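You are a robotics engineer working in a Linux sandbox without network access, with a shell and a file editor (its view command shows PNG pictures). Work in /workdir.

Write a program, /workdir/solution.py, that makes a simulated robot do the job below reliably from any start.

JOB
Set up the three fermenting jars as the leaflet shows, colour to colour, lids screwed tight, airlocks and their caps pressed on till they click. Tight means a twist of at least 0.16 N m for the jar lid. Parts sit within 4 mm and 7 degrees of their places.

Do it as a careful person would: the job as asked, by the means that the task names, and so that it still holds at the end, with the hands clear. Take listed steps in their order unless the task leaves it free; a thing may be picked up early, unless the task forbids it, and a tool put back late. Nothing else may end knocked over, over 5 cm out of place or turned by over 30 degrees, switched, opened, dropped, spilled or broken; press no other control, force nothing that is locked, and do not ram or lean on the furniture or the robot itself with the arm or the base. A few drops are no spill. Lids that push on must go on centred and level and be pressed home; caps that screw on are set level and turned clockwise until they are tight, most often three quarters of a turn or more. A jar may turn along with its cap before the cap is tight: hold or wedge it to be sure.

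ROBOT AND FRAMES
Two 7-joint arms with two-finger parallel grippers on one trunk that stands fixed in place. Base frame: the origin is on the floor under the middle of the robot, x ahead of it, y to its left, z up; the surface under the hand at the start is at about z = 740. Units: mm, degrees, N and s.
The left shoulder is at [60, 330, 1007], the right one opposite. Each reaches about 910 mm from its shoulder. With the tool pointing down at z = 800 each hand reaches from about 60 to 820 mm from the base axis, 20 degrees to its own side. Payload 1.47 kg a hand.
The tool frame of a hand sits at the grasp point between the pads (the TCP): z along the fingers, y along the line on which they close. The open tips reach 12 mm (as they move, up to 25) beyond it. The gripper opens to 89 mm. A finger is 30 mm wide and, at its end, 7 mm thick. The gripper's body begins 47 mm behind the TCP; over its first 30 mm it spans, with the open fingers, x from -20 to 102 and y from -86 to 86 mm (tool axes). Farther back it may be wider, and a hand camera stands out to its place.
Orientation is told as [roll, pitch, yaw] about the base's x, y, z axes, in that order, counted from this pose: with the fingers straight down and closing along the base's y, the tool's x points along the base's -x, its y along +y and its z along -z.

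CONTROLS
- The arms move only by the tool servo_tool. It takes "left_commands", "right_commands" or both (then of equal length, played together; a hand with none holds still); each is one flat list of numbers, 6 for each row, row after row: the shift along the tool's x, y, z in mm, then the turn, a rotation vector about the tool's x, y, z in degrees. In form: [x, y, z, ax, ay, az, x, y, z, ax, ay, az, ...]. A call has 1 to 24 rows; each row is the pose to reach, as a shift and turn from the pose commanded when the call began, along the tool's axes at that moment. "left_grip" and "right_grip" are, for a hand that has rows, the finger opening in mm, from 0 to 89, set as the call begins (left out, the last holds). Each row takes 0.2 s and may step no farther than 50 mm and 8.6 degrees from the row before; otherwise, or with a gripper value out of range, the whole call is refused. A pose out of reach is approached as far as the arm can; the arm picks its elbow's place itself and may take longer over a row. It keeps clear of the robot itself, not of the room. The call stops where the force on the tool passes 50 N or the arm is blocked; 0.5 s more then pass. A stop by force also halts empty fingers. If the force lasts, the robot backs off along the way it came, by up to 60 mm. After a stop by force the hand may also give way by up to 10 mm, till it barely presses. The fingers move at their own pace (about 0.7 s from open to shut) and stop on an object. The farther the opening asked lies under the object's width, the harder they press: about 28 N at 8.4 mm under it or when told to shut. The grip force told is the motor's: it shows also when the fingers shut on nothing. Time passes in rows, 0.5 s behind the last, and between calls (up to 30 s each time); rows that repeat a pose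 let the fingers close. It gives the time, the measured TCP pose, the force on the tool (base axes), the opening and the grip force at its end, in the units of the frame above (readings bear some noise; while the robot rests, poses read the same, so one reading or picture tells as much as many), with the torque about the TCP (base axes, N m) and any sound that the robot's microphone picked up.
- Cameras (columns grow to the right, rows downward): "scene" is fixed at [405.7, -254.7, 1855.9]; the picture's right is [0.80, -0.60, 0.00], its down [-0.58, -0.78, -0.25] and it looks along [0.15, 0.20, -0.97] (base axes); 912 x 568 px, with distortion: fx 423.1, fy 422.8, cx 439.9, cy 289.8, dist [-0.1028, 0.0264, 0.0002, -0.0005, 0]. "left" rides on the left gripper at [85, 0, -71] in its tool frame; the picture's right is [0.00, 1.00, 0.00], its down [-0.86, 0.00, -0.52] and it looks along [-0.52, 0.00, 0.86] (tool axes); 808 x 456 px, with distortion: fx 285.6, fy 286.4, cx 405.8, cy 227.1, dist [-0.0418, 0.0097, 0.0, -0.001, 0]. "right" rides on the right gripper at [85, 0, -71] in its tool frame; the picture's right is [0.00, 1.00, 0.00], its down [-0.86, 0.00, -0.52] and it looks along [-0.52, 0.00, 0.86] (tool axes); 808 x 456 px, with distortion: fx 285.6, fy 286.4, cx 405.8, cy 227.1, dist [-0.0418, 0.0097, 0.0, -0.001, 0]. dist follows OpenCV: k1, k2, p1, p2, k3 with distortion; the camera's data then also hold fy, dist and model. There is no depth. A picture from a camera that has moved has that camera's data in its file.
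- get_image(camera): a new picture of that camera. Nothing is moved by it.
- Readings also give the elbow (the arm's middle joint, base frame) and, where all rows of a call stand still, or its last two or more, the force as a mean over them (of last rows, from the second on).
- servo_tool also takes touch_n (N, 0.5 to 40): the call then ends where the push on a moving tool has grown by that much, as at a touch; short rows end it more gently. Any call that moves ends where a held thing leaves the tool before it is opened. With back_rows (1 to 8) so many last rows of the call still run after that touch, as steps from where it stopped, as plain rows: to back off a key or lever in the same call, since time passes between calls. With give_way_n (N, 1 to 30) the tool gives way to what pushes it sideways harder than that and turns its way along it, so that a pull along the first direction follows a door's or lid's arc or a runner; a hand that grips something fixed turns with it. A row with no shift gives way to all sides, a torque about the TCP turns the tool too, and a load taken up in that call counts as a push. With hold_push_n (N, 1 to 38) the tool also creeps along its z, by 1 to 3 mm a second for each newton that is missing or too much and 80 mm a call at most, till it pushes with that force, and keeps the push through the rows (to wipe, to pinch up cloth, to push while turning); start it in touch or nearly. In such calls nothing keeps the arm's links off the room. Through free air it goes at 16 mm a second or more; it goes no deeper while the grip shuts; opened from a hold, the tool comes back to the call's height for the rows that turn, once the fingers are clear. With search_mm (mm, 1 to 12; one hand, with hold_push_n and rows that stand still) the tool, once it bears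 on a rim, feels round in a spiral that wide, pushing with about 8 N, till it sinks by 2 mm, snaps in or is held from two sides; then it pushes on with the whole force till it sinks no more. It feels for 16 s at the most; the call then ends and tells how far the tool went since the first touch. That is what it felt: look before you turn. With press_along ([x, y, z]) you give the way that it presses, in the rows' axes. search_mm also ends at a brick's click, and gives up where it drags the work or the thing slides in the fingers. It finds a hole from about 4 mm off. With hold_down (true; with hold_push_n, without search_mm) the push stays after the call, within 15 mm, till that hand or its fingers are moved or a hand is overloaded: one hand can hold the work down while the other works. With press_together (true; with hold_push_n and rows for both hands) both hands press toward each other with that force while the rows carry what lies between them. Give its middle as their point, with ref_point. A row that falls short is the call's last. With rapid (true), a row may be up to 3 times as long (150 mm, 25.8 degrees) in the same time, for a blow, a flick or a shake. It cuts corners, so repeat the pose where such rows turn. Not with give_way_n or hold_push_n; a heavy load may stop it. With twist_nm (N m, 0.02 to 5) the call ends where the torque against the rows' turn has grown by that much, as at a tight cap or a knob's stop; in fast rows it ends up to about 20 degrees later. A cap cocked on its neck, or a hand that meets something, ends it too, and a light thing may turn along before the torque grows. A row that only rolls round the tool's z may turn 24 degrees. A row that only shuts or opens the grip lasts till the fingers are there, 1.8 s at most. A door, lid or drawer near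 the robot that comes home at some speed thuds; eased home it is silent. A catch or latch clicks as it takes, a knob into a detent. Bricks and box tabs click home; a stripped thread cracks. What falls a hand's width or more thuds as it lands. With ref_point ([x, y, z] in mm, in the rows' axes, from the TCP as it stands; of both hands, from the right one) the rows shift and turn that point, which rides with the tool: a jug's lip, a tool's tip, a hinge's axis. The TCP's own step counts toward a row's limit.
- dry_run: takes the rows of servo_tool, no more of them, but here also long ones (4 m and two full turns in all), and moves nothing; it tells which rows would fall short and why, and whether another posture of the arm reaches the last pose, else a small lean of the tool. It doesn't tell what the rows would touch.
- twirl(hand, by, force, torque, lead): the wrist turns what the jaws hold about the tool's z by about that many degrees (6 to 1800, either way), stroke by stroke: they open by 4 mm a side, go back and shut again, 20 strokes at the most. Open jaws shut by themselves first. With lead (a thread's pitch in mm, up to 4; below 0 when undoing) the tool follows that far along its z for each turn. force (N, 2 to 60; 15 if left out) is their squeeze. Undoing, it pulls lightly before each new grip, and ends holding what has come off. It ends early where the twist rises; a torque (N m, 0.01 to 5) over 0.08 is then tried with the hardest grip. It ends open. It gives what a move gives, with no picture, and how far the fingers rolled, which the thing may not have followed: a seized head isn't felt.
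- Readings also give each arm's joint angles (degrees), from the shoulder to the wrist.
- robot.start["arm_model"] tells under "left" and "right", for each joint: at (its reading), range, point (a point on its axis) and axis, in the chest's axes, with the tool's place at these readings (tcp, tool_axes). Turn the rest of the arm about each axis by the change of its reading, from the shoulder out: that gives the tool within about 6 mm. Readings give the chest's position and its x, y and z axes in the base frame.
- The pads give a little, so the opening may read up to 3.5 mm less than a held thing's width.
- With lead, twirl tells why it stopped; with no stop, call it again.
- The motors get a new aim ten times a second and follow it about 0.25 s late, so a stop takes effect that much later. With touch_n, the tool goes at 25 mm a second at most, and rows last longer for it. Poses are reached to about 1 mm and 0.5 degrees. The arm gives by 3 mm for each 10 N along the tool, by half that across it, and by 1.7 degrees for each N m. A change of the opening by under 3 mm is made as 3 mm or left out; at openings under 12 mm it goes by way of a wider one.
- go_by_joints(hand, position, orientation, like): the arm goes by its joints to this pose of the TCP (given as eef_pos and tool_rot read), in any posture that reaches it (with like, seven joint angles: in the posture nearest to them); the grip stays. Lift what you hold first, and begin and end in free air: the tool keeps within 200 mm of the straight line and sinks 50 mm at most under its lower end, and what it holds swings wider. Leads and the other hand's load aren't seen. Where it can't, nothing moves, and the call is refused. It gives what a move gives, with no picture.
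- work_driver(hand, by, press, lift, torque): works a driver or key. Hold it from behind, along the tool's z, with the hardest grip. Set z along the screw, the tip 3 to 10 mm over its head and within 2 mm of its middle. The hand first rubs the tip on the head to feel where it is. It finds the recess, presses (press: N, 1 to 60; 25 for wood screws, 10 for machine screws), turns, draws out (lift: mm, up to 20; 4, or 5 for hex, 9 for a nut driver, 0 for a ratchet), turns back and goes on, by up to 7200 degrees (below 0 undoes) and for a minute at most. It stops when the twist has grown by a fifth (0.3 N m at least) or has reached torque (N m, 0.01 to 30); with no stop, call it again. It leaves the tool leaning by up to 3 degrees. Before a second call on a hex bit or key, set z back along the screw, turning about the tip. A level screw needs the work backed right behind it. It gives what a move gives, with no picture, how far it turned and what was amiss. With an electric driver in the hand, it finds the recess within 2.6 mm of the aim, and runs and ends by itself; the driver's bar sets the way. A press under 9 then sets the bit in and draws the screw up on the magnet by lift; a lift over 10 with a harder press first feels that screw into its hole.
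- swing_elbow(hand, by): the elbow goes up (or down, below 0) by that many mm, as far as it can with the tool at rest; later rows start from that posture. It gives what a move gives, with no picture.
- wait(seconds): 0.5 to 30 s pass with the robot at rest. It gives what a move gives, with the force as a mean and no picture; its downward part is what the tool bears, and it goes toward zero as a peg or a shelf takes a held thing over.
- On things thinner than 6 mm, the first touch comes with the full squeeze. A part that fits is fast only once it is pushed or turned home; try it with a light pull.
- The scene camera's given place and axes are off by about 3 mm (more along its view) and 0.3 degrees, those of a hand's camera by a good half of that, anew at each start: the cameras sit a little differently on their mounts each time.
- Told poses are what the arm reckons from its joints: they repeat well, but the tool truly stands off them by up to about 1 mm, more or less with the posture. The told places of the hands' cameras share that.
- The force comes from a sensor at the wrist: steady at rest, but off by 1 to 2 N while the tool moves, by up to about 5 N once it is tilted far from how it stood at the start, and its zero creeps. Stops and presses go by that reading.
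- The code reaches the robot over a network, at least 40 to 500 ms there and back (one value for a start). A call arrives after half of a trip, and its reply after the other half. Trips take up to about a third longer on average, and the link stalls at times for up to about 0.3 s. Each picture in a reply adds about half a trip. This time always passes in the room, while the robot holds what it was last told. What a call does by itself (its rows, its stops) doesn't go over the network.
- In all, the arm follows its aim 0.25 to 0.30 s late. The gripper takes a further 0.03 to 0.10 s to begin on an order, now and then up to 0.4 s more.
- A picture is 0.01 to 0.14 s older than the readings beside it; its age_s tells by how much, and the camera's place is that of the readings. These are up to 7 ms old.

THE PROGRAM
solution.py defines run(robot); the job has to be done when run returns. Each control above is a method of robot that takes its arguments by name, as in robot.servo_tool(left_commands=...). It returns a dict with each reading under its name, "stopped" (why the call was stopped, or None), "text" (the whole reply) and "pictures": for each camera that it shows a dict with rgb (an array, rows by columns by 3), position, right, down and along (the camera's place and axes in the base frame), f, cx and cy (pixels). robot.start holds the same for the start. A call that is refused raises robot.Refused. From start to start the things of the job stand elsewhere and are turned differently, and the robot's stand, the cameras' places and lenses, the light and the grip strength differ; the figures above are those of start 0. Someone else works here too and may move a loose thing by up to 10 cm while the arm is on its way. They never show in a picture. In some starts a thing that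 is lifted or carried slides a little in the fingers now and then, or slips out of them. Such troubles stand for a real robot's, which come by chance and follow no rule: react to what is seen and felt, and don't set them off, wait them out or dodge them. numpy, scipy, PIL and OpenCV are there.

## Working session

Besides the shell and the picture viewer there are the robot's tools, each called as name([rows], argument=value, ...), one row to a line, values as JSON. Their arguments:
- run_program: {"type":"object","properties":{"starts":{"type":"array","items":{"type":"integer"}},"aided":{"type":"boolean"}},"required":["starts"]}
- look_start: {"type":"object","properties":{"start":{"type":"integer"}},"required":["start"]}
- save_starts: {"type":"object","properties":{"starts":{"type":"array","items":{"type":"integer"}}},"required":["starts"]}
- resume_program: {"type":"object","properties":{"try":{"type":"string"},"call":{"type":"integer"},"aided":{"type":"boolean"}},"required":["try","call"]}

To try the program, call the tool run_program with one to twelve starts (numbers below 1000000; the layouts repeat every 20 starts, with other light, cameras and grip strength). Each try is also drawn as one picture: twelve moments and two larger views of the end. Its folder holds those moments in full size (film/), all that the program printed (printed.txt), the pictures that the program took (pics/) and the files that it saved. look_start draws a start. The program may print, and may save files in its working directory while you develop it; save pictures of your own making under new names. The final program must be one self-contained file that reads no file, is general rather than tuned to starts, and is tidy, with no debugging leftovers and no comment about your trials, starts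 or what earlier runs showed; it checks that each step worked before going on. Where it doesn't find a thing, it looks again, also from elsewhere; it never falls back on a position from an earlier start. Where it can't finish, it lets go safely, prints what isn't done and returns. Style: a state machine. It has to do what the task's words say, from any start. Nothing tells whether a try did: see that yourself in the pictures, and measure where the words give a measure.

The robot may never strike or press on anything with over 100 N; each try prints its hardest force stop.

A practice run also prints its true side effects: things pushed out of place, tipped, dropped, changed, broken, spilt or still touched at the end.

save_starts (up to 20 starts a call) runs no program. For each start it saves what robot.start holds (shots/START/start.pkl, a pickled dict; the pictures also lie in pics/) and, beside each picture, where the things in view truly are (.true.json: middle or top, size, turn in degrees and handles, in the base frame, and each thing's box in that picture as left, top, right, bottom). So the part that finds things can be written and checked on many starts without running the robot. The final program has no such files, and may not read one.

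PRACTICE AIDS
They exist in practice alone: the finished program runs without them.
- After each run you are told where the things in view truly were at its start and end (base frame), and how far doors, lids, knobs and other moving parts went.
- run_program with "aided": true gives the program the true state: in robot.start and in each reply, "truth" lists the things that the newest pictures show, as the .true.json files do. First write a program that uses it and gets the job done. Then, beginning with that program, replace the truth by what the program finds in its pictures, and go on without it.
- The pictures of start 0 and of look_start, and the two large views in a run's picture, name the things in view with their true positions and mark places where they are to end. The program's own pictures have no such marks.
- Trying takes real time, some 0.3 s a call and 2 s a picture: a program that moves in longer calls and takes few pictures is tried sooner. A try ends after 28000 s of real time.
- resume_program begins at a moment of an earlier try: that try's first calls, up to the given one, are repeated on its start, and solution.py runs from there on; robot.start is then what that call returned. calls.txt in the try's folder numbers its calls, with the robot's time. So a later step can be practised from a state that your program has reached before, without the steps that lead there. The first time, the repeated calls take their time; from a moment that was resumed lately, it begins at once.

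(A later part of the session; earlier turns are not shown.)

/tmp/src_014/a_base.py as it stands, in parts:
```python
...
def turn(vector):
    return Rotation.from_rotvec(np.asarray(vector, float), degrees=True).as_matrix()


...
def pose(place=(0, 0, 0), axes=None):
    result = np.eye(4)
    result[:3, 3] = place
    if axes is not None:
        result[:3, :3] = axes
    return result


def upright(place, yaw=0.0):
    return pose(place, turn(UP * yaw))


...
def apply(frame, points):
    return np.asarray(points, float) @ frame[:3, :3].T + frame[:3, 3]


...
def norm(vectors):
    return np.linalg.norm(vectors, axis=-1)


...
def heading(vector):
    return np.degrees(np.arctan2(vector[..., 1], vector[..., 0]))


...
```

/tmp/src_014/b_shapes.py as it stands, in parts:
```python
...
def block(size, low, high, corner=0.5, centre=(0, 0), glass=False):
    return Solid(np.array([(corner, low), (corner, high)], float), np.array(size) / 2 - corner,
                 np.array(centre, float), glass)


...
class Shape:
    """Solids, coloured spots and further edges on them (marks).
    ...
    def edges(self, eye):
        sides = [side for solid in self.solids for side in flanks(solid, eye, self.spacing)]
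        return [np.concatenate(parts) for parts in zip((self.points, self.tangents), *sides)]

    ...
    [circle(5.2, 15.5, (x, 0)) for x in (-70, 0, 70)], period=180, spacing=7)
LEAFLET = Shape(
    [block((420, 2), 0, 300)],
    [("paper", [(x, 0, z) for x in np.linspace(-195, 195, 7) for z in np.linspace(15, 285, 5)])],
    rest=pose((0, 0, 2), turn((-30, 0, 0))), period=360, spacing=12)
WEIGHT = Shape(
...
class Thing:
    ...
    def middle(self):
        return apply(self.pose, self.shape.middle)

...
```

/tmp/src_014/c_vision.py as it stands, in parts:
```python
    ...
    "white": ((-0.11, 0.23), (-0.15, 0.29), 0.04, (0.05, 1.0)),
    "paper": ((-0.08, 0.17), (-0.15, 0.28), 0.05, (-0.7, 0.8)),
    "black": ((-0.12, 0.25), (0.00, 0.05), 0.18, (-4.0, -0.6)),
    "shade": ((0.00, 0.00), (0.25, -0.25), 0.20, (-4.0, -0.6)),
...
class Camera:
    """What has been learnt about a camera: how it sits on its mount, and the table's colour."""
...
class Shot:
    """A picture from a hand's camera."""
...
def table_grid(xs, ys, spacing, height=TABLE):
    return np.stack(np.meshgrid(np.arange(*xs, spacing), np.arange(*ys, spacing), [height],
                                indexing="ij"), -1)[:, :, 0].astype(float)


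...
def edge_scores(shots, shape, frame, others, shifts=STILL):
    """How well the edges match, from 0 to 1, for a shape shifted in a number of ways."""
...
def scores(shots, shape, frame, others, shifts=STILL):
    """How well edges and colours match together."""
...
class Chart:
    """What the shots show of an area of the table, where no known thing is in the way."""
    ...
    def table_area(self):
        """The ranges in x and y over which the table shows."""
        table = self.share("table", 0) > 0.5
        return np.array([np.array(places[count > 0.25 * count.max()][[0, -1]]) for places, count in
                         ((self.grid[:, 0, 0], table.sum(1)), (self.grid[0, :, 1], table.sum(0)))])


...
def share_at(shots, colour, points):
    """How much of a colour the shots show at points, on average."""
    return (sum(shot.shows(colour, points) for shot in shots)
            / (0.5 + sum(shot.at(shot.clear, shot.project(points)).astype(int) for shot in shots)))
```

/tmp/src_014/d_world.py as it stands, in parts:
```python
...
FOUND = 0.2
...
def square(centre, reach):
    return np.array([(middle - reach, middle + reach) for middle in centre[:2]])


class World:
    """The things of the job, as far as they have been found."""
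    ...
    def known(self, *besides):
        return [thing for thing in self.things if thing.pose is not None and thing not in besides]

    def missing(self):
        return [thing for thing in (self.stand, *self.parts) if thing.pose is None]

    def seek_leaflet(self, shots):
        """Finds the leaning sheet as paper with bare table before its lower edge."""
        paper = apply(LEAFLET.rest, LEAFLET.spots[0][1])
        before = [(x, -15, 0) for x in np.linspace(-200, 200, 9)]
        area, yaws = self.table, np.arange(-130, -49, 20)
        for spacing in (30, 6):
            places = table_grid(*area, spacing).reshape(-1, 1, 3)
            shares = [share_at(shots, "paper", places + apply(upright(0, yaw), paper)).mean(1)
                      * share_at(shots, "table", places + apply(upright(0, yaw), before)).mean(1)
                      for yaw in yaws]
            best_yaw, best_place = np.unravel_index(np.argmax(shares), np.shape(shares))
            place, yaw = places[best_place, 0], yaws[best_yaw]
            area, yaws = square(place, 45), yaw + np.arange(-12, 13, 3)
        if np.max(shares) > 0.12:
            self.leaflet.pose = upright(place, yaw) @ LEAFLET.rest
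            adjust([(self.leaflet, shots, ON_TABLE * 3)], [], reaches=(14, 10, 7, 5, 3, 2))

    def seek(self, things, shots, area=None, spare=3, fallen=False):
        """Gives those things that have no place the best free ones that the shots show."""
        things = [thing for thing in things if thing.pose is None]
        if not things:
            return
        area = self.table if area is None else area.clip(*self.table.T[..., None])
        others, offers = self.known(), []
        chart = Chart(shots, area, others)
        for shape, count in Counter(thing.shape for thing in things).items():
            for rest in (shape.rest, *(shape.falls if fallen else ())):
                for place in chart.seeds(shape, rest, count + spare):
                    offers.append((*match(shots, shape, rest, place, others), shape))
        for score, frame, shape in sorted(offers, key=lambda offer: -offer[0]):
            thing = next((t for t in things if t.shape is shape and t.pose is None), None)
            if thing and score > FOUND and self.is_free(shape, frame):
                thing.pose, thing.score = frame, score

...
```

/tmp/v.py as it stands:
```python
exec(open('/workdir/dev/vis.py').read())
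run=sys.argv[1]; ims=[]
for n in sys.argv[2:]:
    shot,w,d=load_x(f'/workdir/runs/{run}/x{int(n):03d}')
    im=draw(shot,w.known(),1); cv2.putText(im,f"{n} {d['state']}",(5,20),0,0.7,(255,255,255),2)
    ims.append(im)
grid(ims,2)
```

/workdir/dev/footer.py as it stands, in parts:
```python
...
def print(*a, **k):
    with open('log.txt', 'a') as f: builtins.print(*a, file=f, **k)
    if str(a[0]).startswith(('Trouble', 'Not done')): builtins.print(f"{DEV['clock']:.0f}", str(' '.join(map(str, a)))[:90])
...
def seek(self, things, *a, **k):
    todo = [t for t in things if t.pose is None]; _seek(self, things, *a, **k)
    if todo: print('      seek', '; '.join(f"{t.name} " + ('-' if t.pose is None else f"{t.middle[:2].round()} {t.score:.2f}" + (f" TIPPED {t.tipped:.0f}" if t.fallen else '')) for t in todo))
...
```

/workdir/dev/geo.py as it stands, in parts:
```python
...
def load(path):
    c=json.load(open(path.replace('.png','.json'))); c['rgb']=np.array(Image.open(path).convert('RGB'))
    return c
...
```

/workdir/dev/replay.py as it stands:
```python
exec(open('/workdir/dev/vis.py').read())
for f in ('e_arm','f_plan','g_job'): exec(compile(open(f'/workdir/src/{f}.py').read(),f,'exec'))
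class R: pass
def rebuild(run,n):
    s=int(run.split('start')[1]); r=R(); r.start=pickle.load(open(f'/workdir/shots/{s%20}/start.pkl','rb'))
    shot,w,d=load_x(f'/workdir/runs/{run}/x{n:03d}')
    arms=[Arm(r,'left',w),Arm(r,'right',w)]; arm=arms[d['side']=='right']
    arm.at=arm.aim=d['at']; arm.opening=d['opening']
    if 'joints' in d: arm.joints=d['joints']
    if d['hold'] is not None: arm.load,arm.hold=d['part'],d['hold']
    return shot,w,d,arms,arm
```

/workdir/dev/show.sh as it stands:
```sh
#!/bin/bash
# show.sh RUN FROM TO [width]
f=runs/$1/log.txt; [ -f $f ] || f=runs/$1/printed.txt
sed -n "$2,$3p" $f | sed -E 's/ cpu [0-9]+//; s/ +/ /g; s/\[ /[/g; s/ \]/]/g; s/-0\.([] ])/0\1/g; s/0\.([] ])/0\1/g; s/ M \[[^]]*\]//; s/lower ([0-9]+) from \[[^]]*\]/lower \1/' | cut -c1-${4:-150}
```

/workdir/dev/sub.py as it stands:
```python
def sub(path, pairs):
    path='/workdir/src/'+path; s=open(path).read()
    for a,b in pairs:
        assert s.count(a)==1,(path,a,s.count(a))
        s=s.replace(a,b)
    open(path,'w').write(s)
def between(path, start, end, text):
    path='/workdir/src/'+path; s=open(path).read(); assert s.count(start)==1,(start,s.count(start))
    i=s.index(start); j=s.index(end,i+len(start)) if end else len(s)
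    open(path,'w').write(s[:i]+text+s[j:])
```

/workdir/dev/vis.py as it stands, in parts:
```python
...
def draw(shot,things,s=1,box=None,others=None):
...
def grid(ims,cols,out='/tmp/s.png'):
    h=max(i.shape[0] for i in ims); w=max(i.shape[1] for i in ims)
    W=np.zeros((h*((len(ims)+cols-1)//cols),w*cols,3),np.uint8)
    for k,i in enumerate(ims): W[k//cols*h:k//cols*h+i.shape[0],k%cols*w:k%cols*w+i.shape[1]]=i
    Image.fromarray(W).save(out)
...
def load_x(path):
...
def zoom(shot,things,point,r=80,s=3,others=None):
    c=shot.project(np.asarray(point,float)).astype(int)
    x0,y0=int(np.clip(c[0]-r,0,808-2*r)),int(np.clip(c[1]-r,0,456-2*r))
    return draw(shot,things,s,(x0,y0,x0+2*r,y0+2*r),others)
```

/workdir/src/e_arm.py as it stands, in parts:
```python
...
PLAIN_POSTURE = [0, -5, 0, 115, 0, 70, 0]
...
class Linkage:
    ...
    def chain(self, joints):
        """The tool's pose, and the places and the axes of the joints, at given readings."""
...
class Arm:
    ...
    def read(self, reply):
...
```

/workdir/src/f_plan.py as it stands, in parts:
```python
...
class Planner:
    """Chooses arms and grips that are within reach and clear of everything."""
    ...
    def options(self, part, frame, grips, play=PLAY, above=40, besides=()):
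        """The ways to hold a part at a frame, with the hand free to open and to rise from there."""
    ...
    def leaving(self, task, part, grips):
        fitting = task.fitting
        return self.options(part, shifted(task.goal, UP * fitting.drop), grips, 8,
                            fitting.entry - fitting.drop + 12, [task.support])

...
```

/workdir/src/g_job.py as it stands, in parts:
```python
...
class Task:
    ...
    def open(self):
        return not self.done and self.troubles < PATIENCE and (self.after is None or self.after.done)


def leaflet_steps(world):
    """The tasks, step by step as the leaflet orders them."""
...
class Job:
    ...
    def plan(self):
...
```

View /tmp/s.png

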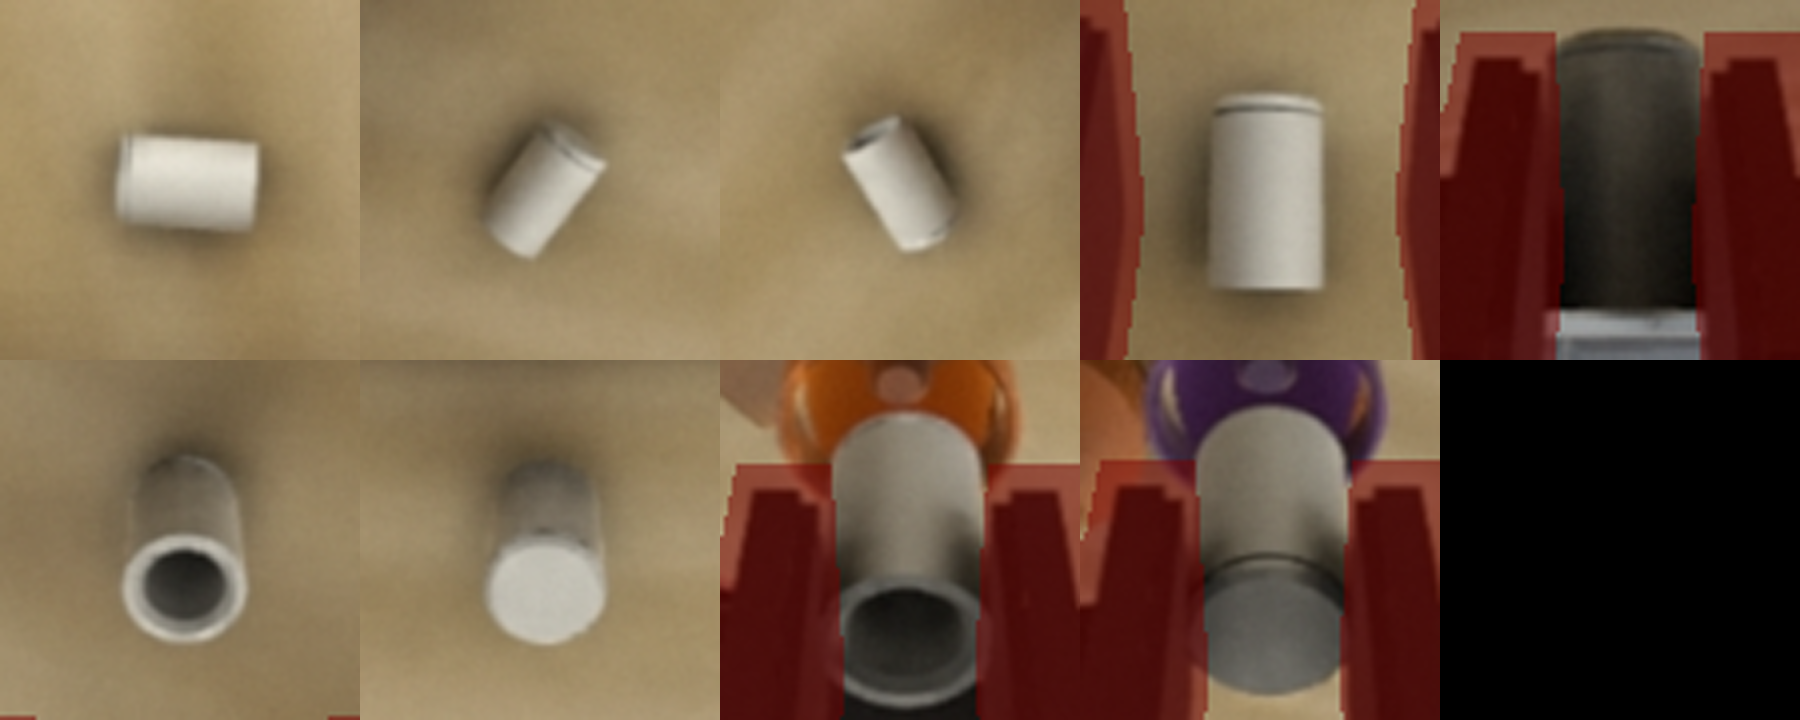

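```bash
cd /workdir; export OMP_NUM_THREADS=1; dev/show.sh 015_start6 521 548 170; echo ...; dev/show.sh 015_start6 590 625 170; for f in runs/01[345]_*/{printed,log}.txt; do [ -f $f ] && awk -v f=$f '/^== /{p=$5" "$6} /^Trouble.*(held thing|left the fingers|slid)/{print substr(f,6,12), p, substr($0,10,40)}' $f; done
```

```text
 1487 verify r [473.7 -145.1 974.1] yaw -171 lean 0 o 48.4 j [-12, -4, 35, 119, 3, 64, 13]
== 1487 slate at [717.8 -210.6 769.9] -> stand: right w 5.8 cost 0.8 leans [15, 15] psi [-116, -31]
 x165 measure slate True 0.48 moved [0.3 1.1 0] [0 0 -0.8] true-est [-0.2 0.5 0.1]
 x165 measure bell True 0.24 moved [-1.6 0.5 0] [0 0 0] true-est [0.6 -0.5 -0.2] tilt 180
 1493 approach r [716.4 -214.3 865.7] yaw 69 lean 15 o 19.2 j [-6, 40, 17, 81, 4, 53, 116]
 lower 5 to [-0.1 -0.2 -0.2] touch False F [-0.5 0 0.4] o 19.2
 1500 grasp r [716.7 -213.1 801.3] yaw 68 lean 15 o 6.0 j [-5, 45, 15, 83, 4, 46, 115]
 * ['stopped in row 5 (right hand): the held thing left the tool; the commanded pose is now the measured one']
Trouble: the right arm did not get there (stopped in row 5 (right hand): the held thing left the tool; the commanded pose is now the measured one)
 1505 recover r [716.3 -213.1 988.6] yaw 68 lean 15 o 0.0 j [-5, 35, 17, 68, 4, 70, 119]
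 seek slate [655. -251.] 0.41 TIPPED 100
 1519 search r [717.6 -209.3 959.8] yaw -50 lean 0 o 88.8 j [-12, 52, 48, 53, -36, 87, -106]
== 1519 slate at [655.5 -250.7 748.3] -> stand: right w 45.6 cost 1.9 leans [10, 10] psi [28, 95] VIA [389.9 -272.3 753.5]
 elbow [-12. 52. 48. 53. -36. 87. -106.] -> [-4. 47. 30 53. -22. 84. -111.]
 x169 measure slate False 0.09 moved [0 0 0] [0 0 0] true-est [-0.5 0.7 -0.3] tilt 100
 seek slate -
Trouble: the slate is gone
 1535 recover r [667.2 -241.8 895.8] yaw -142 lean 10 o 60.0 j [2, 41, 12, 70, -13, 79, -22]
 seek slate [655. -251.] 0.52 TIPPED 100
 1553 search r [655.2 -250.5 960] yaw -52 lean 0 o 88.8 j [-13, 28, 27, 83, -13, 72, -112]
== 1553 slate at [655.5 -250.7 748.3] -> stand: right w 45.6 cost 2.3 leans [5, 5] psi [28, 63] VIA [408.4 -271.8 753.5]
 x173 measure slate False 0.08 moved [0 0 0] [0 0 0] true-est [-0.5 0.7 -0.3] tilt 100
 seek slate -
Trouble: the slate is gone
 1568 recover r [666.9 -242.3 897.] yaw -143 lean 5 o 60.0 j [2, 36, 10, 79, -9, 71, -24]
 seek slate [655. -251.] 0.52 TIPPED 100
 1585 search r [655.6 -250.9 960.4] yaw -52 lean 0 o 88.8 j [-9, 27, 22, 84, -10, 71, -114]
== 1585 slate at [655.4 -250.8 748.3] -> stand: right w 45.6 cost 2.3 leans [5, 5] psi [28, 63] VIA [408.4 -271.8 753.5]
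...
== 1778 slate at [655.5 -250.7 748.3] -> stand: right w 45.6 cost 2.3 leans [5, 5] psi [28, 63] VIA [408.4 -271.8 753.5]
 x201 measure slate False 0.08 moved [0 0 0] [0 0 0] true-est [-0.5 0.7 -0.3] tilt 100
 seek slate -
Trouble: the slate is gone
 1793 recover r [665.9 -241.3 897.3] yaw -143 lean 5 o 60.0 j [17, 35, -10, 79, 4, 71, -31]
 seek slate [656. -251.] 0.51 TIPPED 100
 1810 search r [655.9 -250.8 960.1] yaw -52 lean 0 o 88.8 j [6, 26, 3, 83, -1, 71, -120]
== 1810 tamper at [698.9 32.1 798.5] -> stand: right w 24 cost 0.5 leans [15, 15] psi [1, -69]
 x205 measure tamper True 0.41 moved [-0.4 -0.2 0] [0 0 0] true-est [0.6 1.1 0.5]
 1818 approach r [695.7 30.1 926.1] yaw -150 lean 15 o 37.6 j [35, 45, -10, 63, 9, 58, -4]
 lower 5 to [-0.1 0.5 -0.6] touch False F [-0.3 0.2 1.1] o 37.6
 1825 grasp r [695.1 30.5 861.3] yaw -150 lean 15 o 23.6 j [36, 48, -9, 69, 9, 48, -5]
 * ['stopped in row 4 (right hand): the held thing left the tool; the commanded pose is now the measured one']
Trouble: the right arm did not get there (stopped in row 4 (right hand): the held thing left the tool; the commanded pose is now the measured one)
 1830 recover r [694.5 29.4 1037.5] yaw -150 lean 15 o 13.6 j [33, 48, -9, 40, 7, 77, -3]
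 seek tamper [705. 37.] 0.56
 1850 search l [698. 31.5 960] yaw -85 lean 4 o 88.8 j [31, 54, -16, 38, 13, 85, 116]
== 1850 tamper at [705.2 36.7 798.5] -> stand: right w 24 cost 0.5 leans [15, 15] psi [0, -69]
 x209 measure tamper True 0.43 moved [0 -0.2 0] [0 0 0] true-est [-0.2 0.5 0.5]
 1860 approach r [701.9 34.9 925.9] yaw -150 lean 15 o 37.6 j [34, 47, -7, 59, 6, 59, -3]
 lower 5 to [0.1 0.2 0.1] touch False F [-0.5 0.6 0.7] o 37.6
 1867 grasp r [701.9 34.8 862.1] yaw -150 lean 15 o 23.6 j [33, 50, -6, 65, 7, 50, -4]
 1874 carry r [341.6 -97. 905.1] yaw 160 lean 15 o 23.6 j [48, -20, -2, 149, -20, 46, 80]
 x210 in hand tamper [0 0.2 0 0 0.2 0] score 0.39 true-est [0.9 -0.4 -0.1]
 lower 5 to [0.9 1.1 9.5] touch True part-goal [0.9 0.6 0.5] F [-0.3 0.6 0.8] o 23.6
 1880 seat r [343. -95.9 874.1] yaw 160 lean 15 o 23.6 j [47, -15, -2, 151, -22, 40, 82]
 x211 sits tamper True 0.21 true-est [1.2 0.5 0.4]
 1885 verify r [346.2 -98.6 939.9] yaw 160 lean 0 o 32.4 j [49, -18, -10, 140, -4, 58, 62]
 x214 sits green cap True 0.65 true-est [0.4 1.3 0]
 x214 sits purple cap True 0.65
 x214 sits tamper True 0.28 true-est [1. 0.9 0.4]
 1899 inspect r [475.6 -140.5 999.7] yaw -35 lean 0 o 32.4 j [37, -4, -12, 116, -1, 68, -120]
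MB 330.755448444
 1905 finish r [468.9 -460.1 1010.4] yaw 162 lean 0 o 32.4 j [5, -10, -21, 120, -4, 70, 3]
Not done: the bell for the orange airlock.
Not done: the orange cap for the orange airlock.
013_start5/p weight at the right arm did not get there (stopped
013_start6/p slate at the right arm did not get there (stopped
013_start7/p weight at the left arm did not get there (stopped 
013_start7/p weight at the left arm did not get there (stopped 
013_start8/p weight at the left arm did not get there (stopped 
014_start4/p cabbage jar the left arm did not get there (stopped 
014_start4/p bell at the right arm did not get there (stopped
014_start5/p slate at the right arm did not get there (stopped
014_start5/p tamper at the right arm did not get there (stopped
015_start13/ purple cap the right arm did not get there (stopped
015_start14/ purple airlock the left arm did not get there (stopped 
015_start6/l carrot jar the right arm did not get there (stopped
015_start6/l bell at the right arm did not get there (stopped
015_start6/l slate at the right arm did not get there (stopped
015_start6/l tamper at the right arm did not get there (stopped
```

```bash
cd /workdir; export OMP_NUM_THREADS=1; a=$(grep -n "^Trouble" runs/015_start14/log.txt | head -1 | cut -d: -f1); dev/show.sh 015_start14 $((a-7)) $((a+8)) 170; grep "seek" runs/015_start13/log.txt | head -2 | cut -c1-900; a=$(grep -n "^Trouble" runs/015_start13/log.txt | head -1 | cut -d: -f1); dev/show.sh 015_start13 $((a-3)) $((a+2)) 170; ls runs/015_start14 | grep search; python3 /tmp/v.py 015_start13 6 7 8 9
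```

```text
 x54 measure rack True 0.53 moved [-2. 1.3 0] [0 0 0]
 x54 measure bell True 0.45 moved [-1.5 0.9 0] [0 0 0] true-est [1.3 0.8 -0.1]
 x54 measure bell True 0.45 moved [-1.7 1.5 0] [0 0 0] true-est [1.5 0.2 -0.1]
 627 approach l [587.2 -259.4 836.3] yaw 172 lean 45 o 47.6 j [50, 58, 7, 64, -63, 40, 87]
 lower 5 to [0.1 0.1 0.2] touch False F [-0.3 -0.5 0.2] o 47.6
 634 grasp l [587.1 -257.5 770.6] yaw 171 lean 45 o 33.6 j [51, 65, 4, 61, -66, 36, 92]
 * ['stopped in row 5 (left hand): the held thing left the tool; the commanded pose is now the measured one']
Trouble: the left arm did not get there (stopped in row 5 (left hand): the held thing left the tool; the commanded pose is now the measured one)
 639 recover l [587.3 -257.8 953.8] yaw 171 lean 45 o 23.5 j [49, 48, 10, 63, -55, 48, 76]
 seek purple airlock [622. -203.] 0.39
 659 search r [612.6 -261.2 960.1] yaw -53 lean 0 o 88.8 j [-8, 17, 18, 97, -6, 66, -116]
Trouble: no grip takes the purple airlock to its place
 665 recover r [612.7 -261.7 1025.] yaw -53 lean 0 o 88.8 j [-8, 16, 18, 88, -5, 77, -116]
Trouble: no grip takes the purple airlock to its place
 669 recover r [612.9 -261.3 1089.9] yaw -53 lean 0 o 88.8 j [-7, 18, 18, 75, -5, 88, -116]
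Trouble: no grip takes the purple airlock to its place
      seek stand [518. -58.] 0.60
      seek rack [ 726. -403.] 0.38; cabbage jar [569.  63.] 0.45; beetroot jar [702. 402.] 0.44; carrot jar [587. 268.] 0.46; weight [667.  53.] 0.62; weight [428.  64.] 0.61; weight -; green lid [345. 191.] 0.63; purple lid [461. 175.] 0.60; orange lid [771. 145.] 0.49; green airlock [ 842. -451.] 0.36; purple airlock [ 372. -360.] 0.32; orange airlock [ 485. -397.] 0.30; bell [ 604. -360.] 0.50; bell [ 573. -153.] 0.48; bell [ 869. -361.] 0.20; green cap [ 495. -293.] 0.62; purple cap [ 616. -431.] 0.68; orange cap [ 595. -273.] 0.59; slate [ 512. -174.] 0.36; tamper [ 709. -234.] 0.36
 529 seat r [518.4 -67.8 880.8] yaw 85 lean 46 o 34.1 j [48, 14, -32, 126, 74, 51, 58]
 x52 sits purple airlock True 0.34
 534 verify r [519. -56.8 970.9] yaw 85 lean 1 o 43.1 j [59, 13, -31, 102, 8, 65, 120]
Trouble: no grip takes the green airlock to its place
 538 recover r [519.4 -56.9 1035.9] yaw 85 lean 1 o 43.1 j [58, 12, -31, 94, 7, 76, 121]
Trouble: no grip takes the green airlock to its place
x055_search.pkl
x056_search.pkl
x057_search.pkl
```

View /workdir/runs/015_start13/film.png

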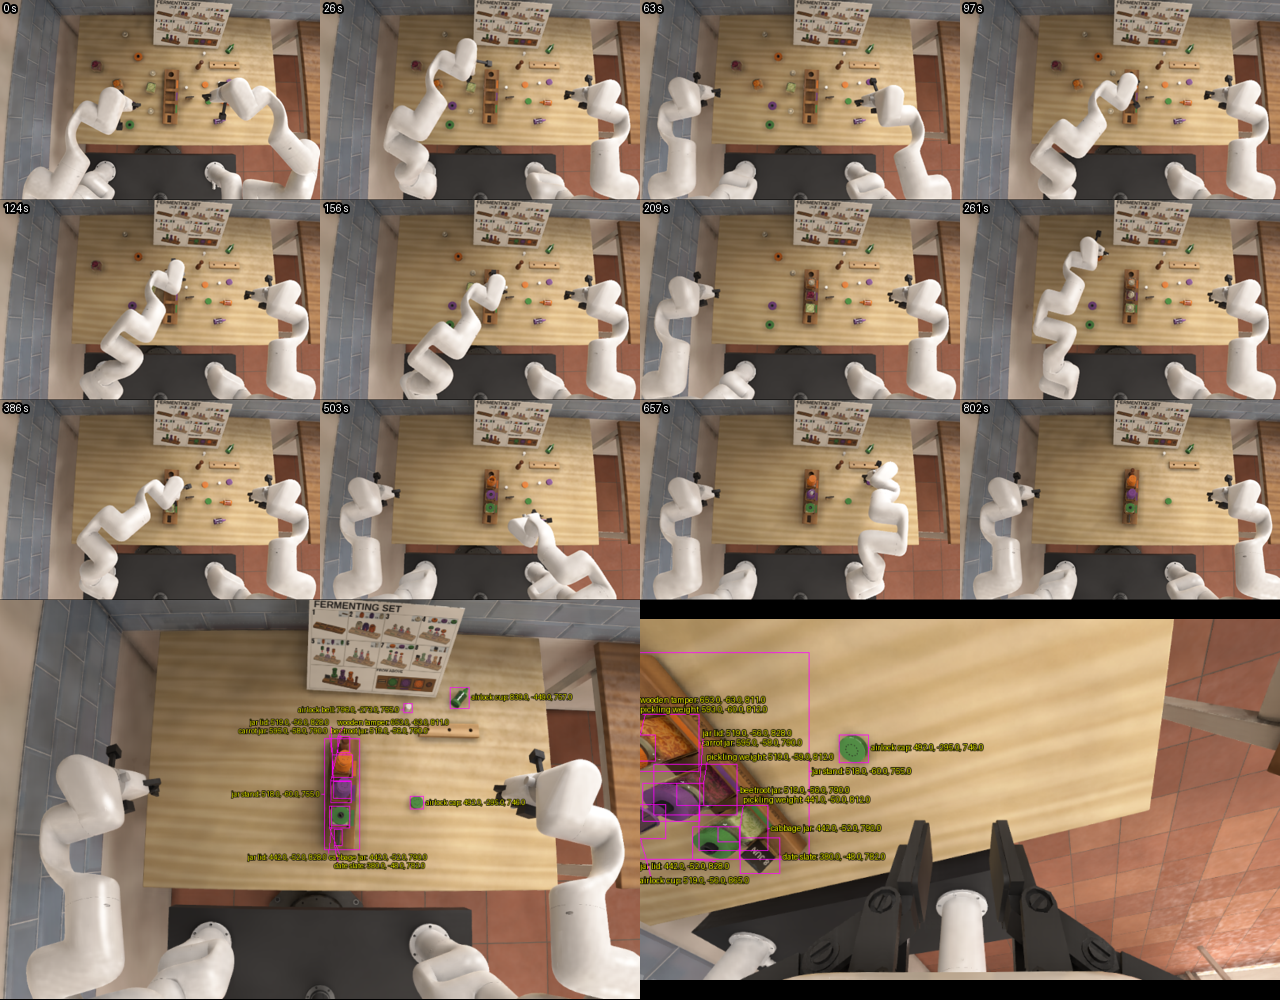

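```bash
cd /workdir; export OMP_NUM_THREADS=1; cat > /tmp/p.py <<'E'
exec(open('/workdir/dev/replay.py').read())
def dbg(run,n,col,fix=None):
    shot,w,d,arms,arm=rebuild(run,n)
    if fix: fix(w,shot)
    for a in arms:
        a.joints=np.array(PLAIN_POSTURE,float); a.at=a.aim=a.linkage.chain(a.joints)[0]
    pl=Planner(w,arms); task=leaflet_steps(w)[3][col]; part=w.cups[col]
    print(run,part.middle,heading(part.pose[:3,2]),[ (t.name,t.middle.round()) for t in w.known(part) if norm(t.middle-part.middle)<150])
    o=pl.options(part,part.pose,task.fitting.grips); print(' start',o.costs.min(2))
    keep=w.things; w.things=[part]; o=pl.options(part,part.pose,task.fitting.grips); print(' alone',o.costs.min(2)); w.things=keep
    e=pl.leaving(task,part,task.fitting.grips); print(' end',e.costs.min(2))
    t=time.time(); c=pl.plan(task,part); print(' plan',c and (c.cost,c.arm.side,c.spot is not None and c.spot[:3,3]),time.time()-t)
dbg('015_start13',52,0)
def fix(w,shot):
    shots=[load_x(f'/workdir/runs/015_start14/x{n:03d}')[0] for n in (55,56,57)]
    w.seek(w.missing(),shots,square(np.array([600,-230]),300),spare=6,fallen=True)
dbg('015_start14',57,1,fix)
E
python3 /tmp/p.py; python3 - <<'E'
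exec(open('/workdir/dev/vis.py').read())
ims=[]
for run,n,c,r in [('015_start14',55,(622,-203,757),110),('015_start14',56,(622,-203,757),110),('015_start6',169,(655,-251,748),110),('015_start6',172,(655,-251,748),110)]:
    shot,w,d=load_x(f'/workdir/runs/{run}/x{n:03d}'); ims.append(zoom(shot,w.known(),c,r,2))
grid(ims,4)
E
```

```text
015_start13 [ 840.4  -448.79  757.  ] 140.53960226248049 [('rack', array([ 727., -405.,  748.])), ('bell', array([ 867., -363.,  755.]))]
 start [[inf inf inf inf inf inf inf inf inf]
 [inf inf inf inf inf inf inf inf inf]]
 alone [[ inf  inf  inf  inf  inf  inf  inf  inf  inf]
 [1.42 0.66 2.11  inf  inf  inf  inf  inf  inf]]
 end [[1.67 2.72 1.15  inf  inf  inf  inf  inf  inf]
 [1.52 2.6  0.97  inf  inf  inf  inf  inf  inf]]
 plan None 0.01528024673461914
015_start14 [ 622.22 -203.19  757.  ] 143.23984514446164 [('carrot jar', array([594., -78., 790.])), ('weight', array([594., -78., 812.])), ('orange lid', array([594., -77., 827.])), ('bell', array([ 631., -301.,  755.]))]
 start [[inf inf inf inf inf inf inf inf inf]
 [inf inf inf inf inf inf inf inf inf]]
 alone [[1.88 1.11 2.57  inf  inf  inf  inf  inf  inf]
 [1.43 0.64 2.12 0.01 0.17 0.23 0.42 0.94 2.12]]
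 end [[1.73 2.78 1.2   inf  inf  inf  inf  inf  inf]
 [1.7  2.76 1.17  inf  inf  inf  inf  inf  inf]]
 plan None 0.01642322540283203
```

View /tmp/s.png

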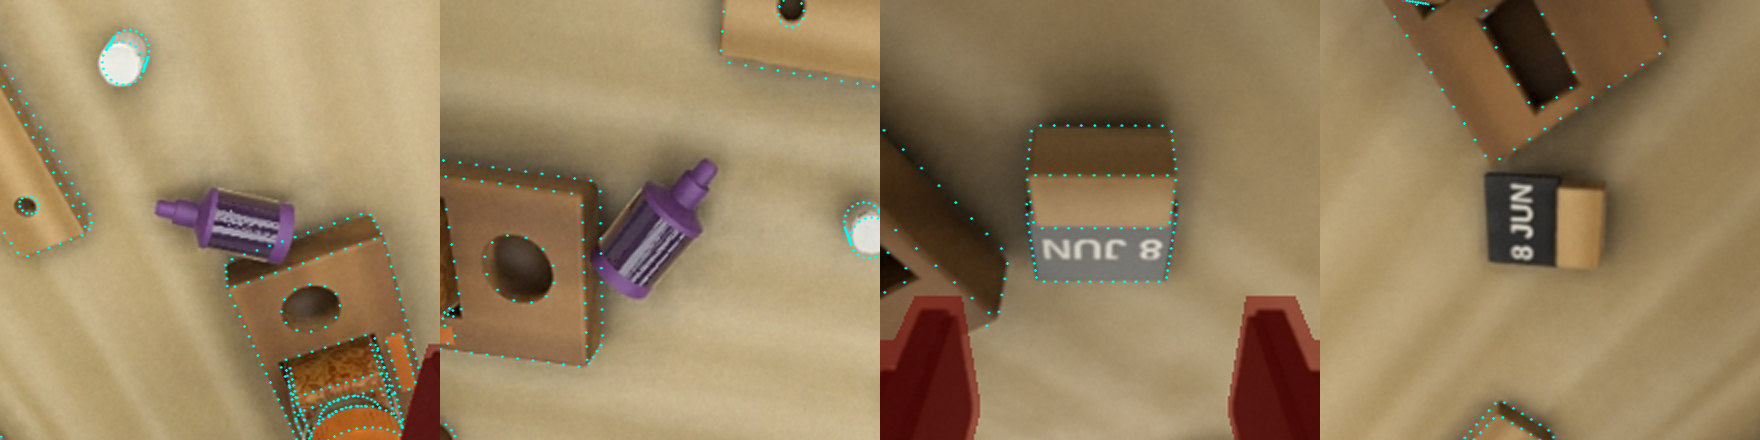

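```bash
cd /workdir; export OMP_NUM_THREADS=1; cat dev/survey_test.py; grep "seek" runs/015_start13/log.txt | tail -n +3 | cut -c1-200; python3 - <<'E'
exec(open('/workdir/dev/vis.py').read())
ims=[]
_,W,_=load_x('/workdir/runs/015_start13/x017')
for n in (6,7,8,9,11,12,13,2):
    shot,w,d=load_x(f'/workdir/runs/015_start13/x{n:03d}'); ims.append(zoom(shot,[t for t in W.known() if t.name in('bell','leaflet')],(830,-320,755),110,2))
grid(ims,4)
E
```

```text
exec(open('/workdir/dev/vis.py').read())
import resource
def survey(run):
    cams={'left':Camera(),'right':Camera()}; shots=[]
    for f in sorted(glob.glob(f'/workdir/runs/{run}/x*_survey.pkl'))[:16]:
        d=pickle.load(open(f,'rb')); p=dict(d['pic']); p['rgb']=cv2.imdecode(p['rgb'],1)
        shots.append(Shot(p,cams[d['side']],d['opening']))
    w=World(); t0=time.time()
    w.table=Chart(shots[:10],w.table,[]).table_area(); w.seek_all(shots[:10])
    for side,n in (('right',13),('left',16)): w.calibrate([s for s in shots[:n] if s.camera is cams[side]])
    w.seek_all(shots)
    report(w,int(run.split('start')[1])); print('  time',round(time.time()-t0),'MB',resource.getrusage(resource.RUSAGE_SELF).ru_maxrss//1000,flush=True)
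    return w,shots
if __name__=='__main__':
    for run in sys.argv[1:]: survey(run)
      seek weight [923. 238.] 0.45
      seek bell -
      seek purple cap [ 599. -430.] 0.74
      seek bell -
```

View /tmp/s.png

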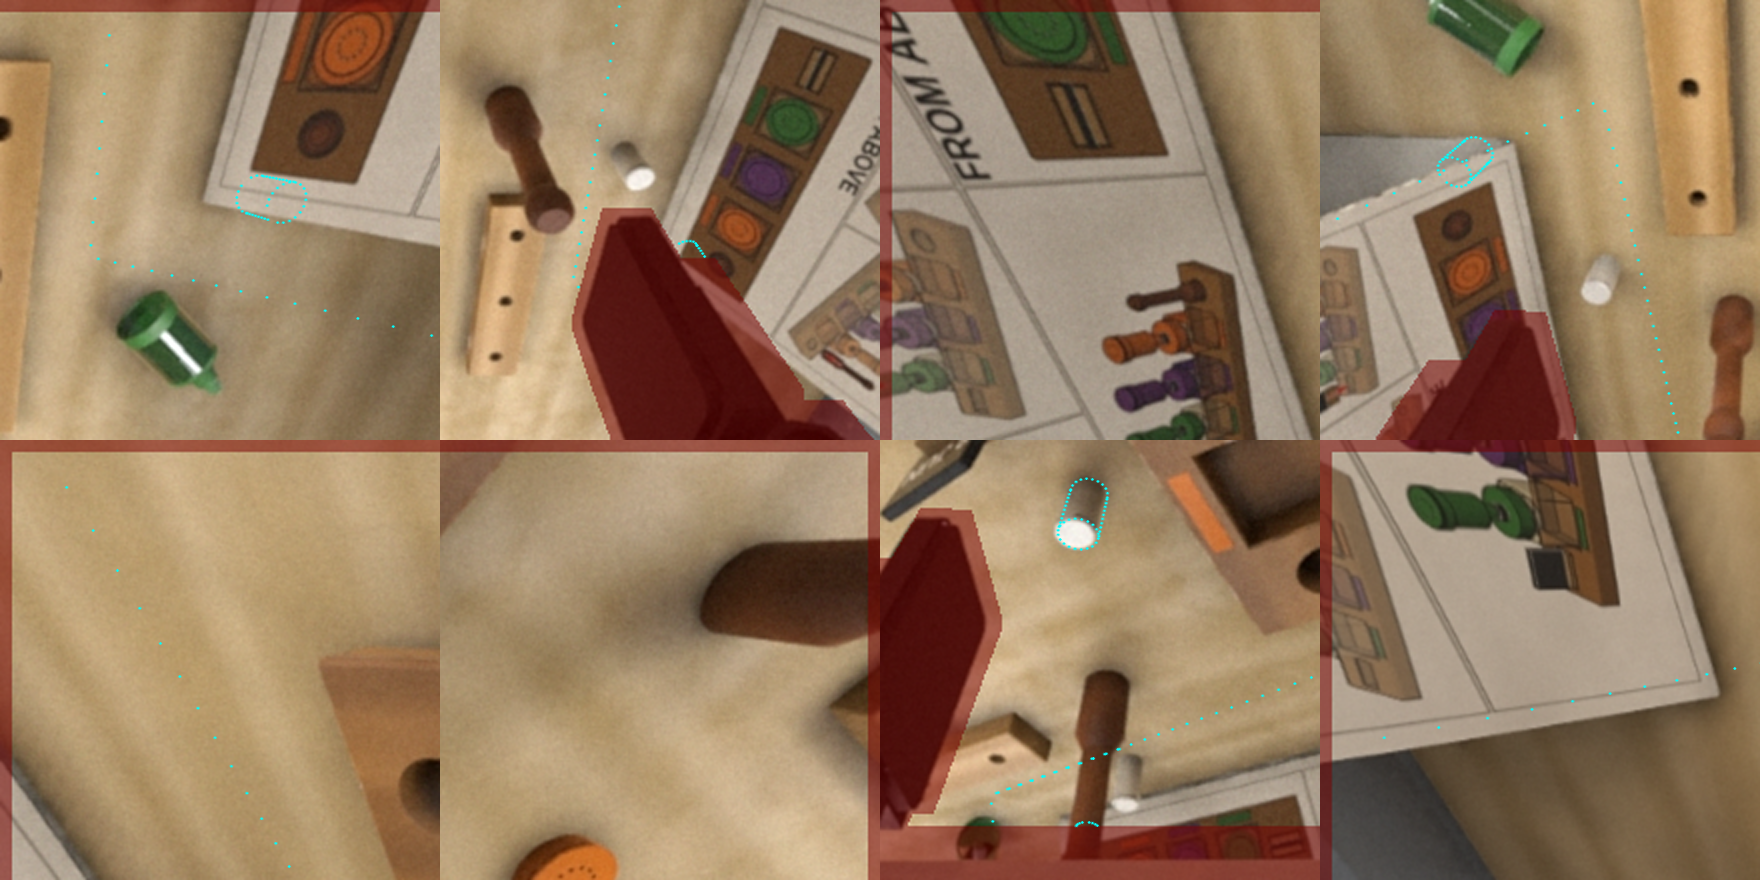

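```bash
cd /workdir; export OMP_NUM_THREADS=1; cat > /tmp/l.py <<'E'
exec(open('/workdir/dev/vis.py').read())
RUNS=['012_start0','014_start1','013_start2','014_start3','014_start4','014_start5','015_start6','014_start7','014_start8','014_start9','014_start10','015_start11','015_start12','015_start13','015_start14']
def shots_of(run,n=10):
    cams={'left':Camera(),'right':Camera()}; shots=[]
    for f in sorted(glob.glob(f'/workdir/runs/{run}/x*_survey.pkl'))[:n]:
        d=pickle.load(open(f,'rb')); p=dict(d['pic']); p['rgb']=cv2.imdecode(p['rgb'],1)
        shots.append(Shot(p,cams[d['side']],d['opening']))
    return shots
if __name__=='__main__':
  ims=[]
  for run in RUNS:
    shots=shots_of(run)
    if len(shots)<10: continue
    w=World(); w.table=Chart(shots,w.table,[]).table_area(); t0=time.time(); w.seek_leaflet(shots); L=w.leaflet
    print(run,L.pose[:3,3].round(),round(heading(L.pose[:3,0])),edge_scores(shots,LEAFLET,L.pose,[]).round(2),scores(shots,LEAFLET,L.pose,[]).round(2),w.table.ravel(),round(time.time()-t0,1))
    if run in('015_start13','015_start14'):
        ims+=[cv2.resize(draw(shots[i],[L]),None,fx=.55,fy=.55,interpolation=cv2.INTER_AREA) for i in (0,1,2,3,5,6,7,8)]
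  grid(ims,4)
E
python3 /tmp/l.py
```

```text
012_start0 [860.  11. 742.] -90 [0.82] [0.7] [ 226. 1062. -692.  592.] 0.7
014_start1 [857.  32. 742.] -91 [0.38] [0.35] [ 226. 1062. -736.  544.] 0.7
013_start2 [ 839. -107.  742.] -85 [0.43] [0.38] [ 234. 1062. -788.  492.] 0.8
014_start3 [845. -21. 742.] -90 [0.56] [0.52] [ 226. 1062. -692.  596.] 0.7
014_start4 [ 858. -256.  742.] -87 [0.38] [0.32] [ 230. 1062. -688.  596.] 0.7
014_start5 [ 846. -134.  742.] -90 [0.61] [0.57] [ 226. 1062. -788.  500.] 0.7
015_start6 [ 858. -174.  742.] -91 [0.67] [0.59] [ 226. 1066. -788.  496.] 0.8
014_start7 [861. -30. 742.] -90 [0.53] [0.47] [ 226. 1066. -688.  596.] 0.8
014_start8 [828. -16. 742.] -85 [0.84] [0.73] [ 226. 1058. -692.  592.] 0.7
014_start9 [ 846. -103.  742.] -90 [0.85] [0.73] [ 226. 1062. -688.  596.] 0.8
014_start10 [1061. -392.  742.] -90 [0.4] [0.35] [ 230. 1058. -592.  696.] 0.7
015_start11 [894. 168. 742.] -91 [0.4] [0.32] [ 274. 1106. -736.  548.] 0.7
015_start12 [ 836. -142.  742.] -88 [0.8] [0.7] [ 226. 1062. -796.  496.] 0.7
015_start13 [ 770. -186.  742.] -87 [0.05] [0.04] [ 230. 1058. -740.  544.] 0.7
015_start14 [839. -35. 742.] -88 [0.85] [0.77] [ 226. 1058. -644.  644.] 0.7
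```

View /tmp/s.png

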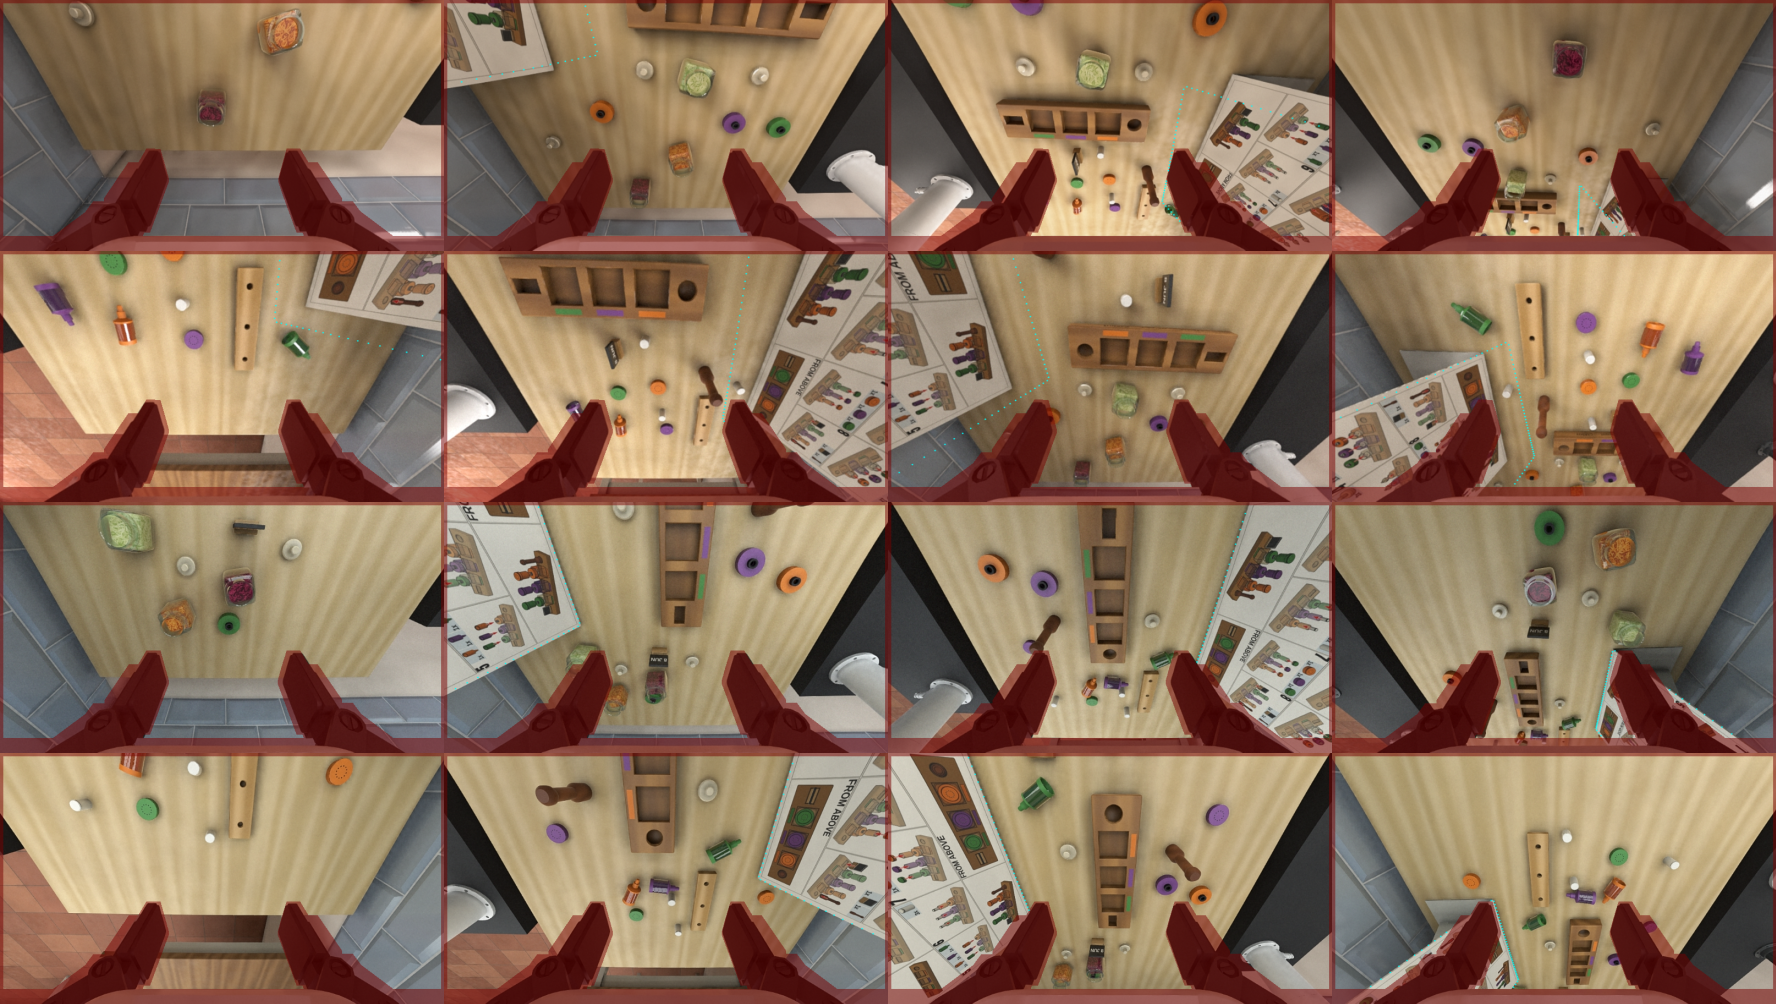

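```bash
cd /workdir; export OMP_NUM_THREADS=1; python3 - <<'E'
exec(open('dev/sub.py').read())
between('d_world.py','    def seek_leaflet','    def seek(self','''    def seek_leaflet(self, shots):
        """Finds the leaning sheet as a gap in the table's colour, and then by its edges."""
        sheet = apply(LEAFLET.rest, [(x, 0, z) for x in np.linspace(-195, 195, 7) for z in (15, 50, 150)])
        before = [(x, -20, 0) for x in np.linspace(-200, 200, 9)]
        beside = [(x, 0, 0) for x in (-260, -235, 235, 260)]
        places = table_grid(*(self.table - [(0, 100), (-180, 180)]), 15).reshape(-1, 3)

        def table_at(points, yaw):
            return share_at(shots, "table", places[:, None] + apply(upright(0, yaw), points)).mean(1)

        yaws = np.arange(-120, -59, 6)
        shares = np.array([(1 - table_at(sheet, yaw)) ** 3 * table_at(before, yaw)
                           * (0.3 + table_at(beside, yaw)) for yaw in yaws])
        offers = []
        for _ in range(3):
            yaw_index, place_index = np.unravel_index(shares.argmax(), shares.shape)
            place, yaw = places[place_index], yaws[yaw_index]
            shares[:, norm(places - place) < 50] = 0
            for reach in (32, 12):
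                shifts = table_grid(*square((0, 0), reach), reach / 8, 0).reshape(-1, 3)
                turns = yaw + np.linspace(-1, 1, 9) * reach / 4
                table = np.array([edge_scores(shots, LEAFLET, upright(place, angle) @ LEAFLET.rest, [], shifts)
                                  for angle in turns])
                yaw_index, shift_index = np.unravel_index(table.argmax(), table.shape)
                place, yaw = place + shifts[shift_index], turns[yaw_index]
            offers.append((table.max(), upright(place, yaw) @ LEAFLET.rest))
        score, frame = max(offers, key=lambda offer: offer[0])
        if score > 1.5 * FOUND:
            self.leaflet.pose = frame

''')
sub('b_shapes.py',[("""LEAFLET = Shape(
    [block((420, 2), 0, 300)],
    [("paper", [(x, 0, z) for x in np.linspace(-195, 195, 7) for z in np.linspace(15, 285, 5)])],
    rest=pose((0, 0, 2), turn((-30, 0, 0))), period=360, spacing=12)""","""LEAFLET = Shape([block((420, 2), 0, 300)], [], rest=pose((0, 0, 2), turn((-30, 0, 0))),
                period=360, spacing=12)""")])
sub('c_vision.py',[("""    "paper": ((-0.08, 0.17), (-0.15, 0.28), 0.05, (-0.7, 0.8)),\n""","")])
E
python3 /tmp/l.py
```

```text
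012_start0 [860.  12. 742.] -89 [0.82] [0.12] [ 226. 1062. -692.  592.] 2.0
014_start1 [858. -46. 742.] -90 [0.81] [0.11] [ 226. 1062. -736.  544.] 2.0
013_start2 [ 844. -154.  742.] -85 [0.87] [0.12] [ 234. 1062. -788.  492.] 2.0
014_start3 [845. -50. 742.] -90 [0.82] [0.12] [ 226. 1062. -692.  596.] 1.9
014_start4 [849. -94. 742.] -87 [0.86] [0.12] [ 230. 1062. -688.  596.] 1.9
014_start5 [ 845. -148.  742.] -90 [0.84] [0.12] [ 226. 1062. -788.  500.] 2.0
015_start6 [ 858. -166.  742.] -90 [0.82] [0.12] [ 226. 1066. -788.  496.] 1.9
014_start7 [860. -48. 742.] -90 [0.78] [0.11] [ 226. 1066. -688.  596.] 2.0
014_start8 [828. -17. 742.] -85 [0.84] [0.12] [ 226. 1058. -692.  592.] 2.0
014_start9 [ 846. -104.  742.] -89 [0.84] [0.12] [ 226. 1062. -688.  596.] 2.1
014_start10 [842.  50. 742.] -90 [0.69] [0.1] [ 230. 1058. -592.  696.] 2.2
015_start11 [894. -41. 742.] -91 [0.8] [0.11] [ 274. 1106. -736.  548.] 2.0
015_start12 [ 836. -142.  742.] -88 [0.8] [0.11] [ 226. 1062. -796.  496.] 2.0
015_start13 [ 849. -159.  742.] -92 [0.8] [0.11] [ 230. 1058. -740.  544.] 2.0
015_start14 [840. -34. 742.] -88 [0.85] [0.12] [ 226. 1058. -644.  644.] 2.0
```

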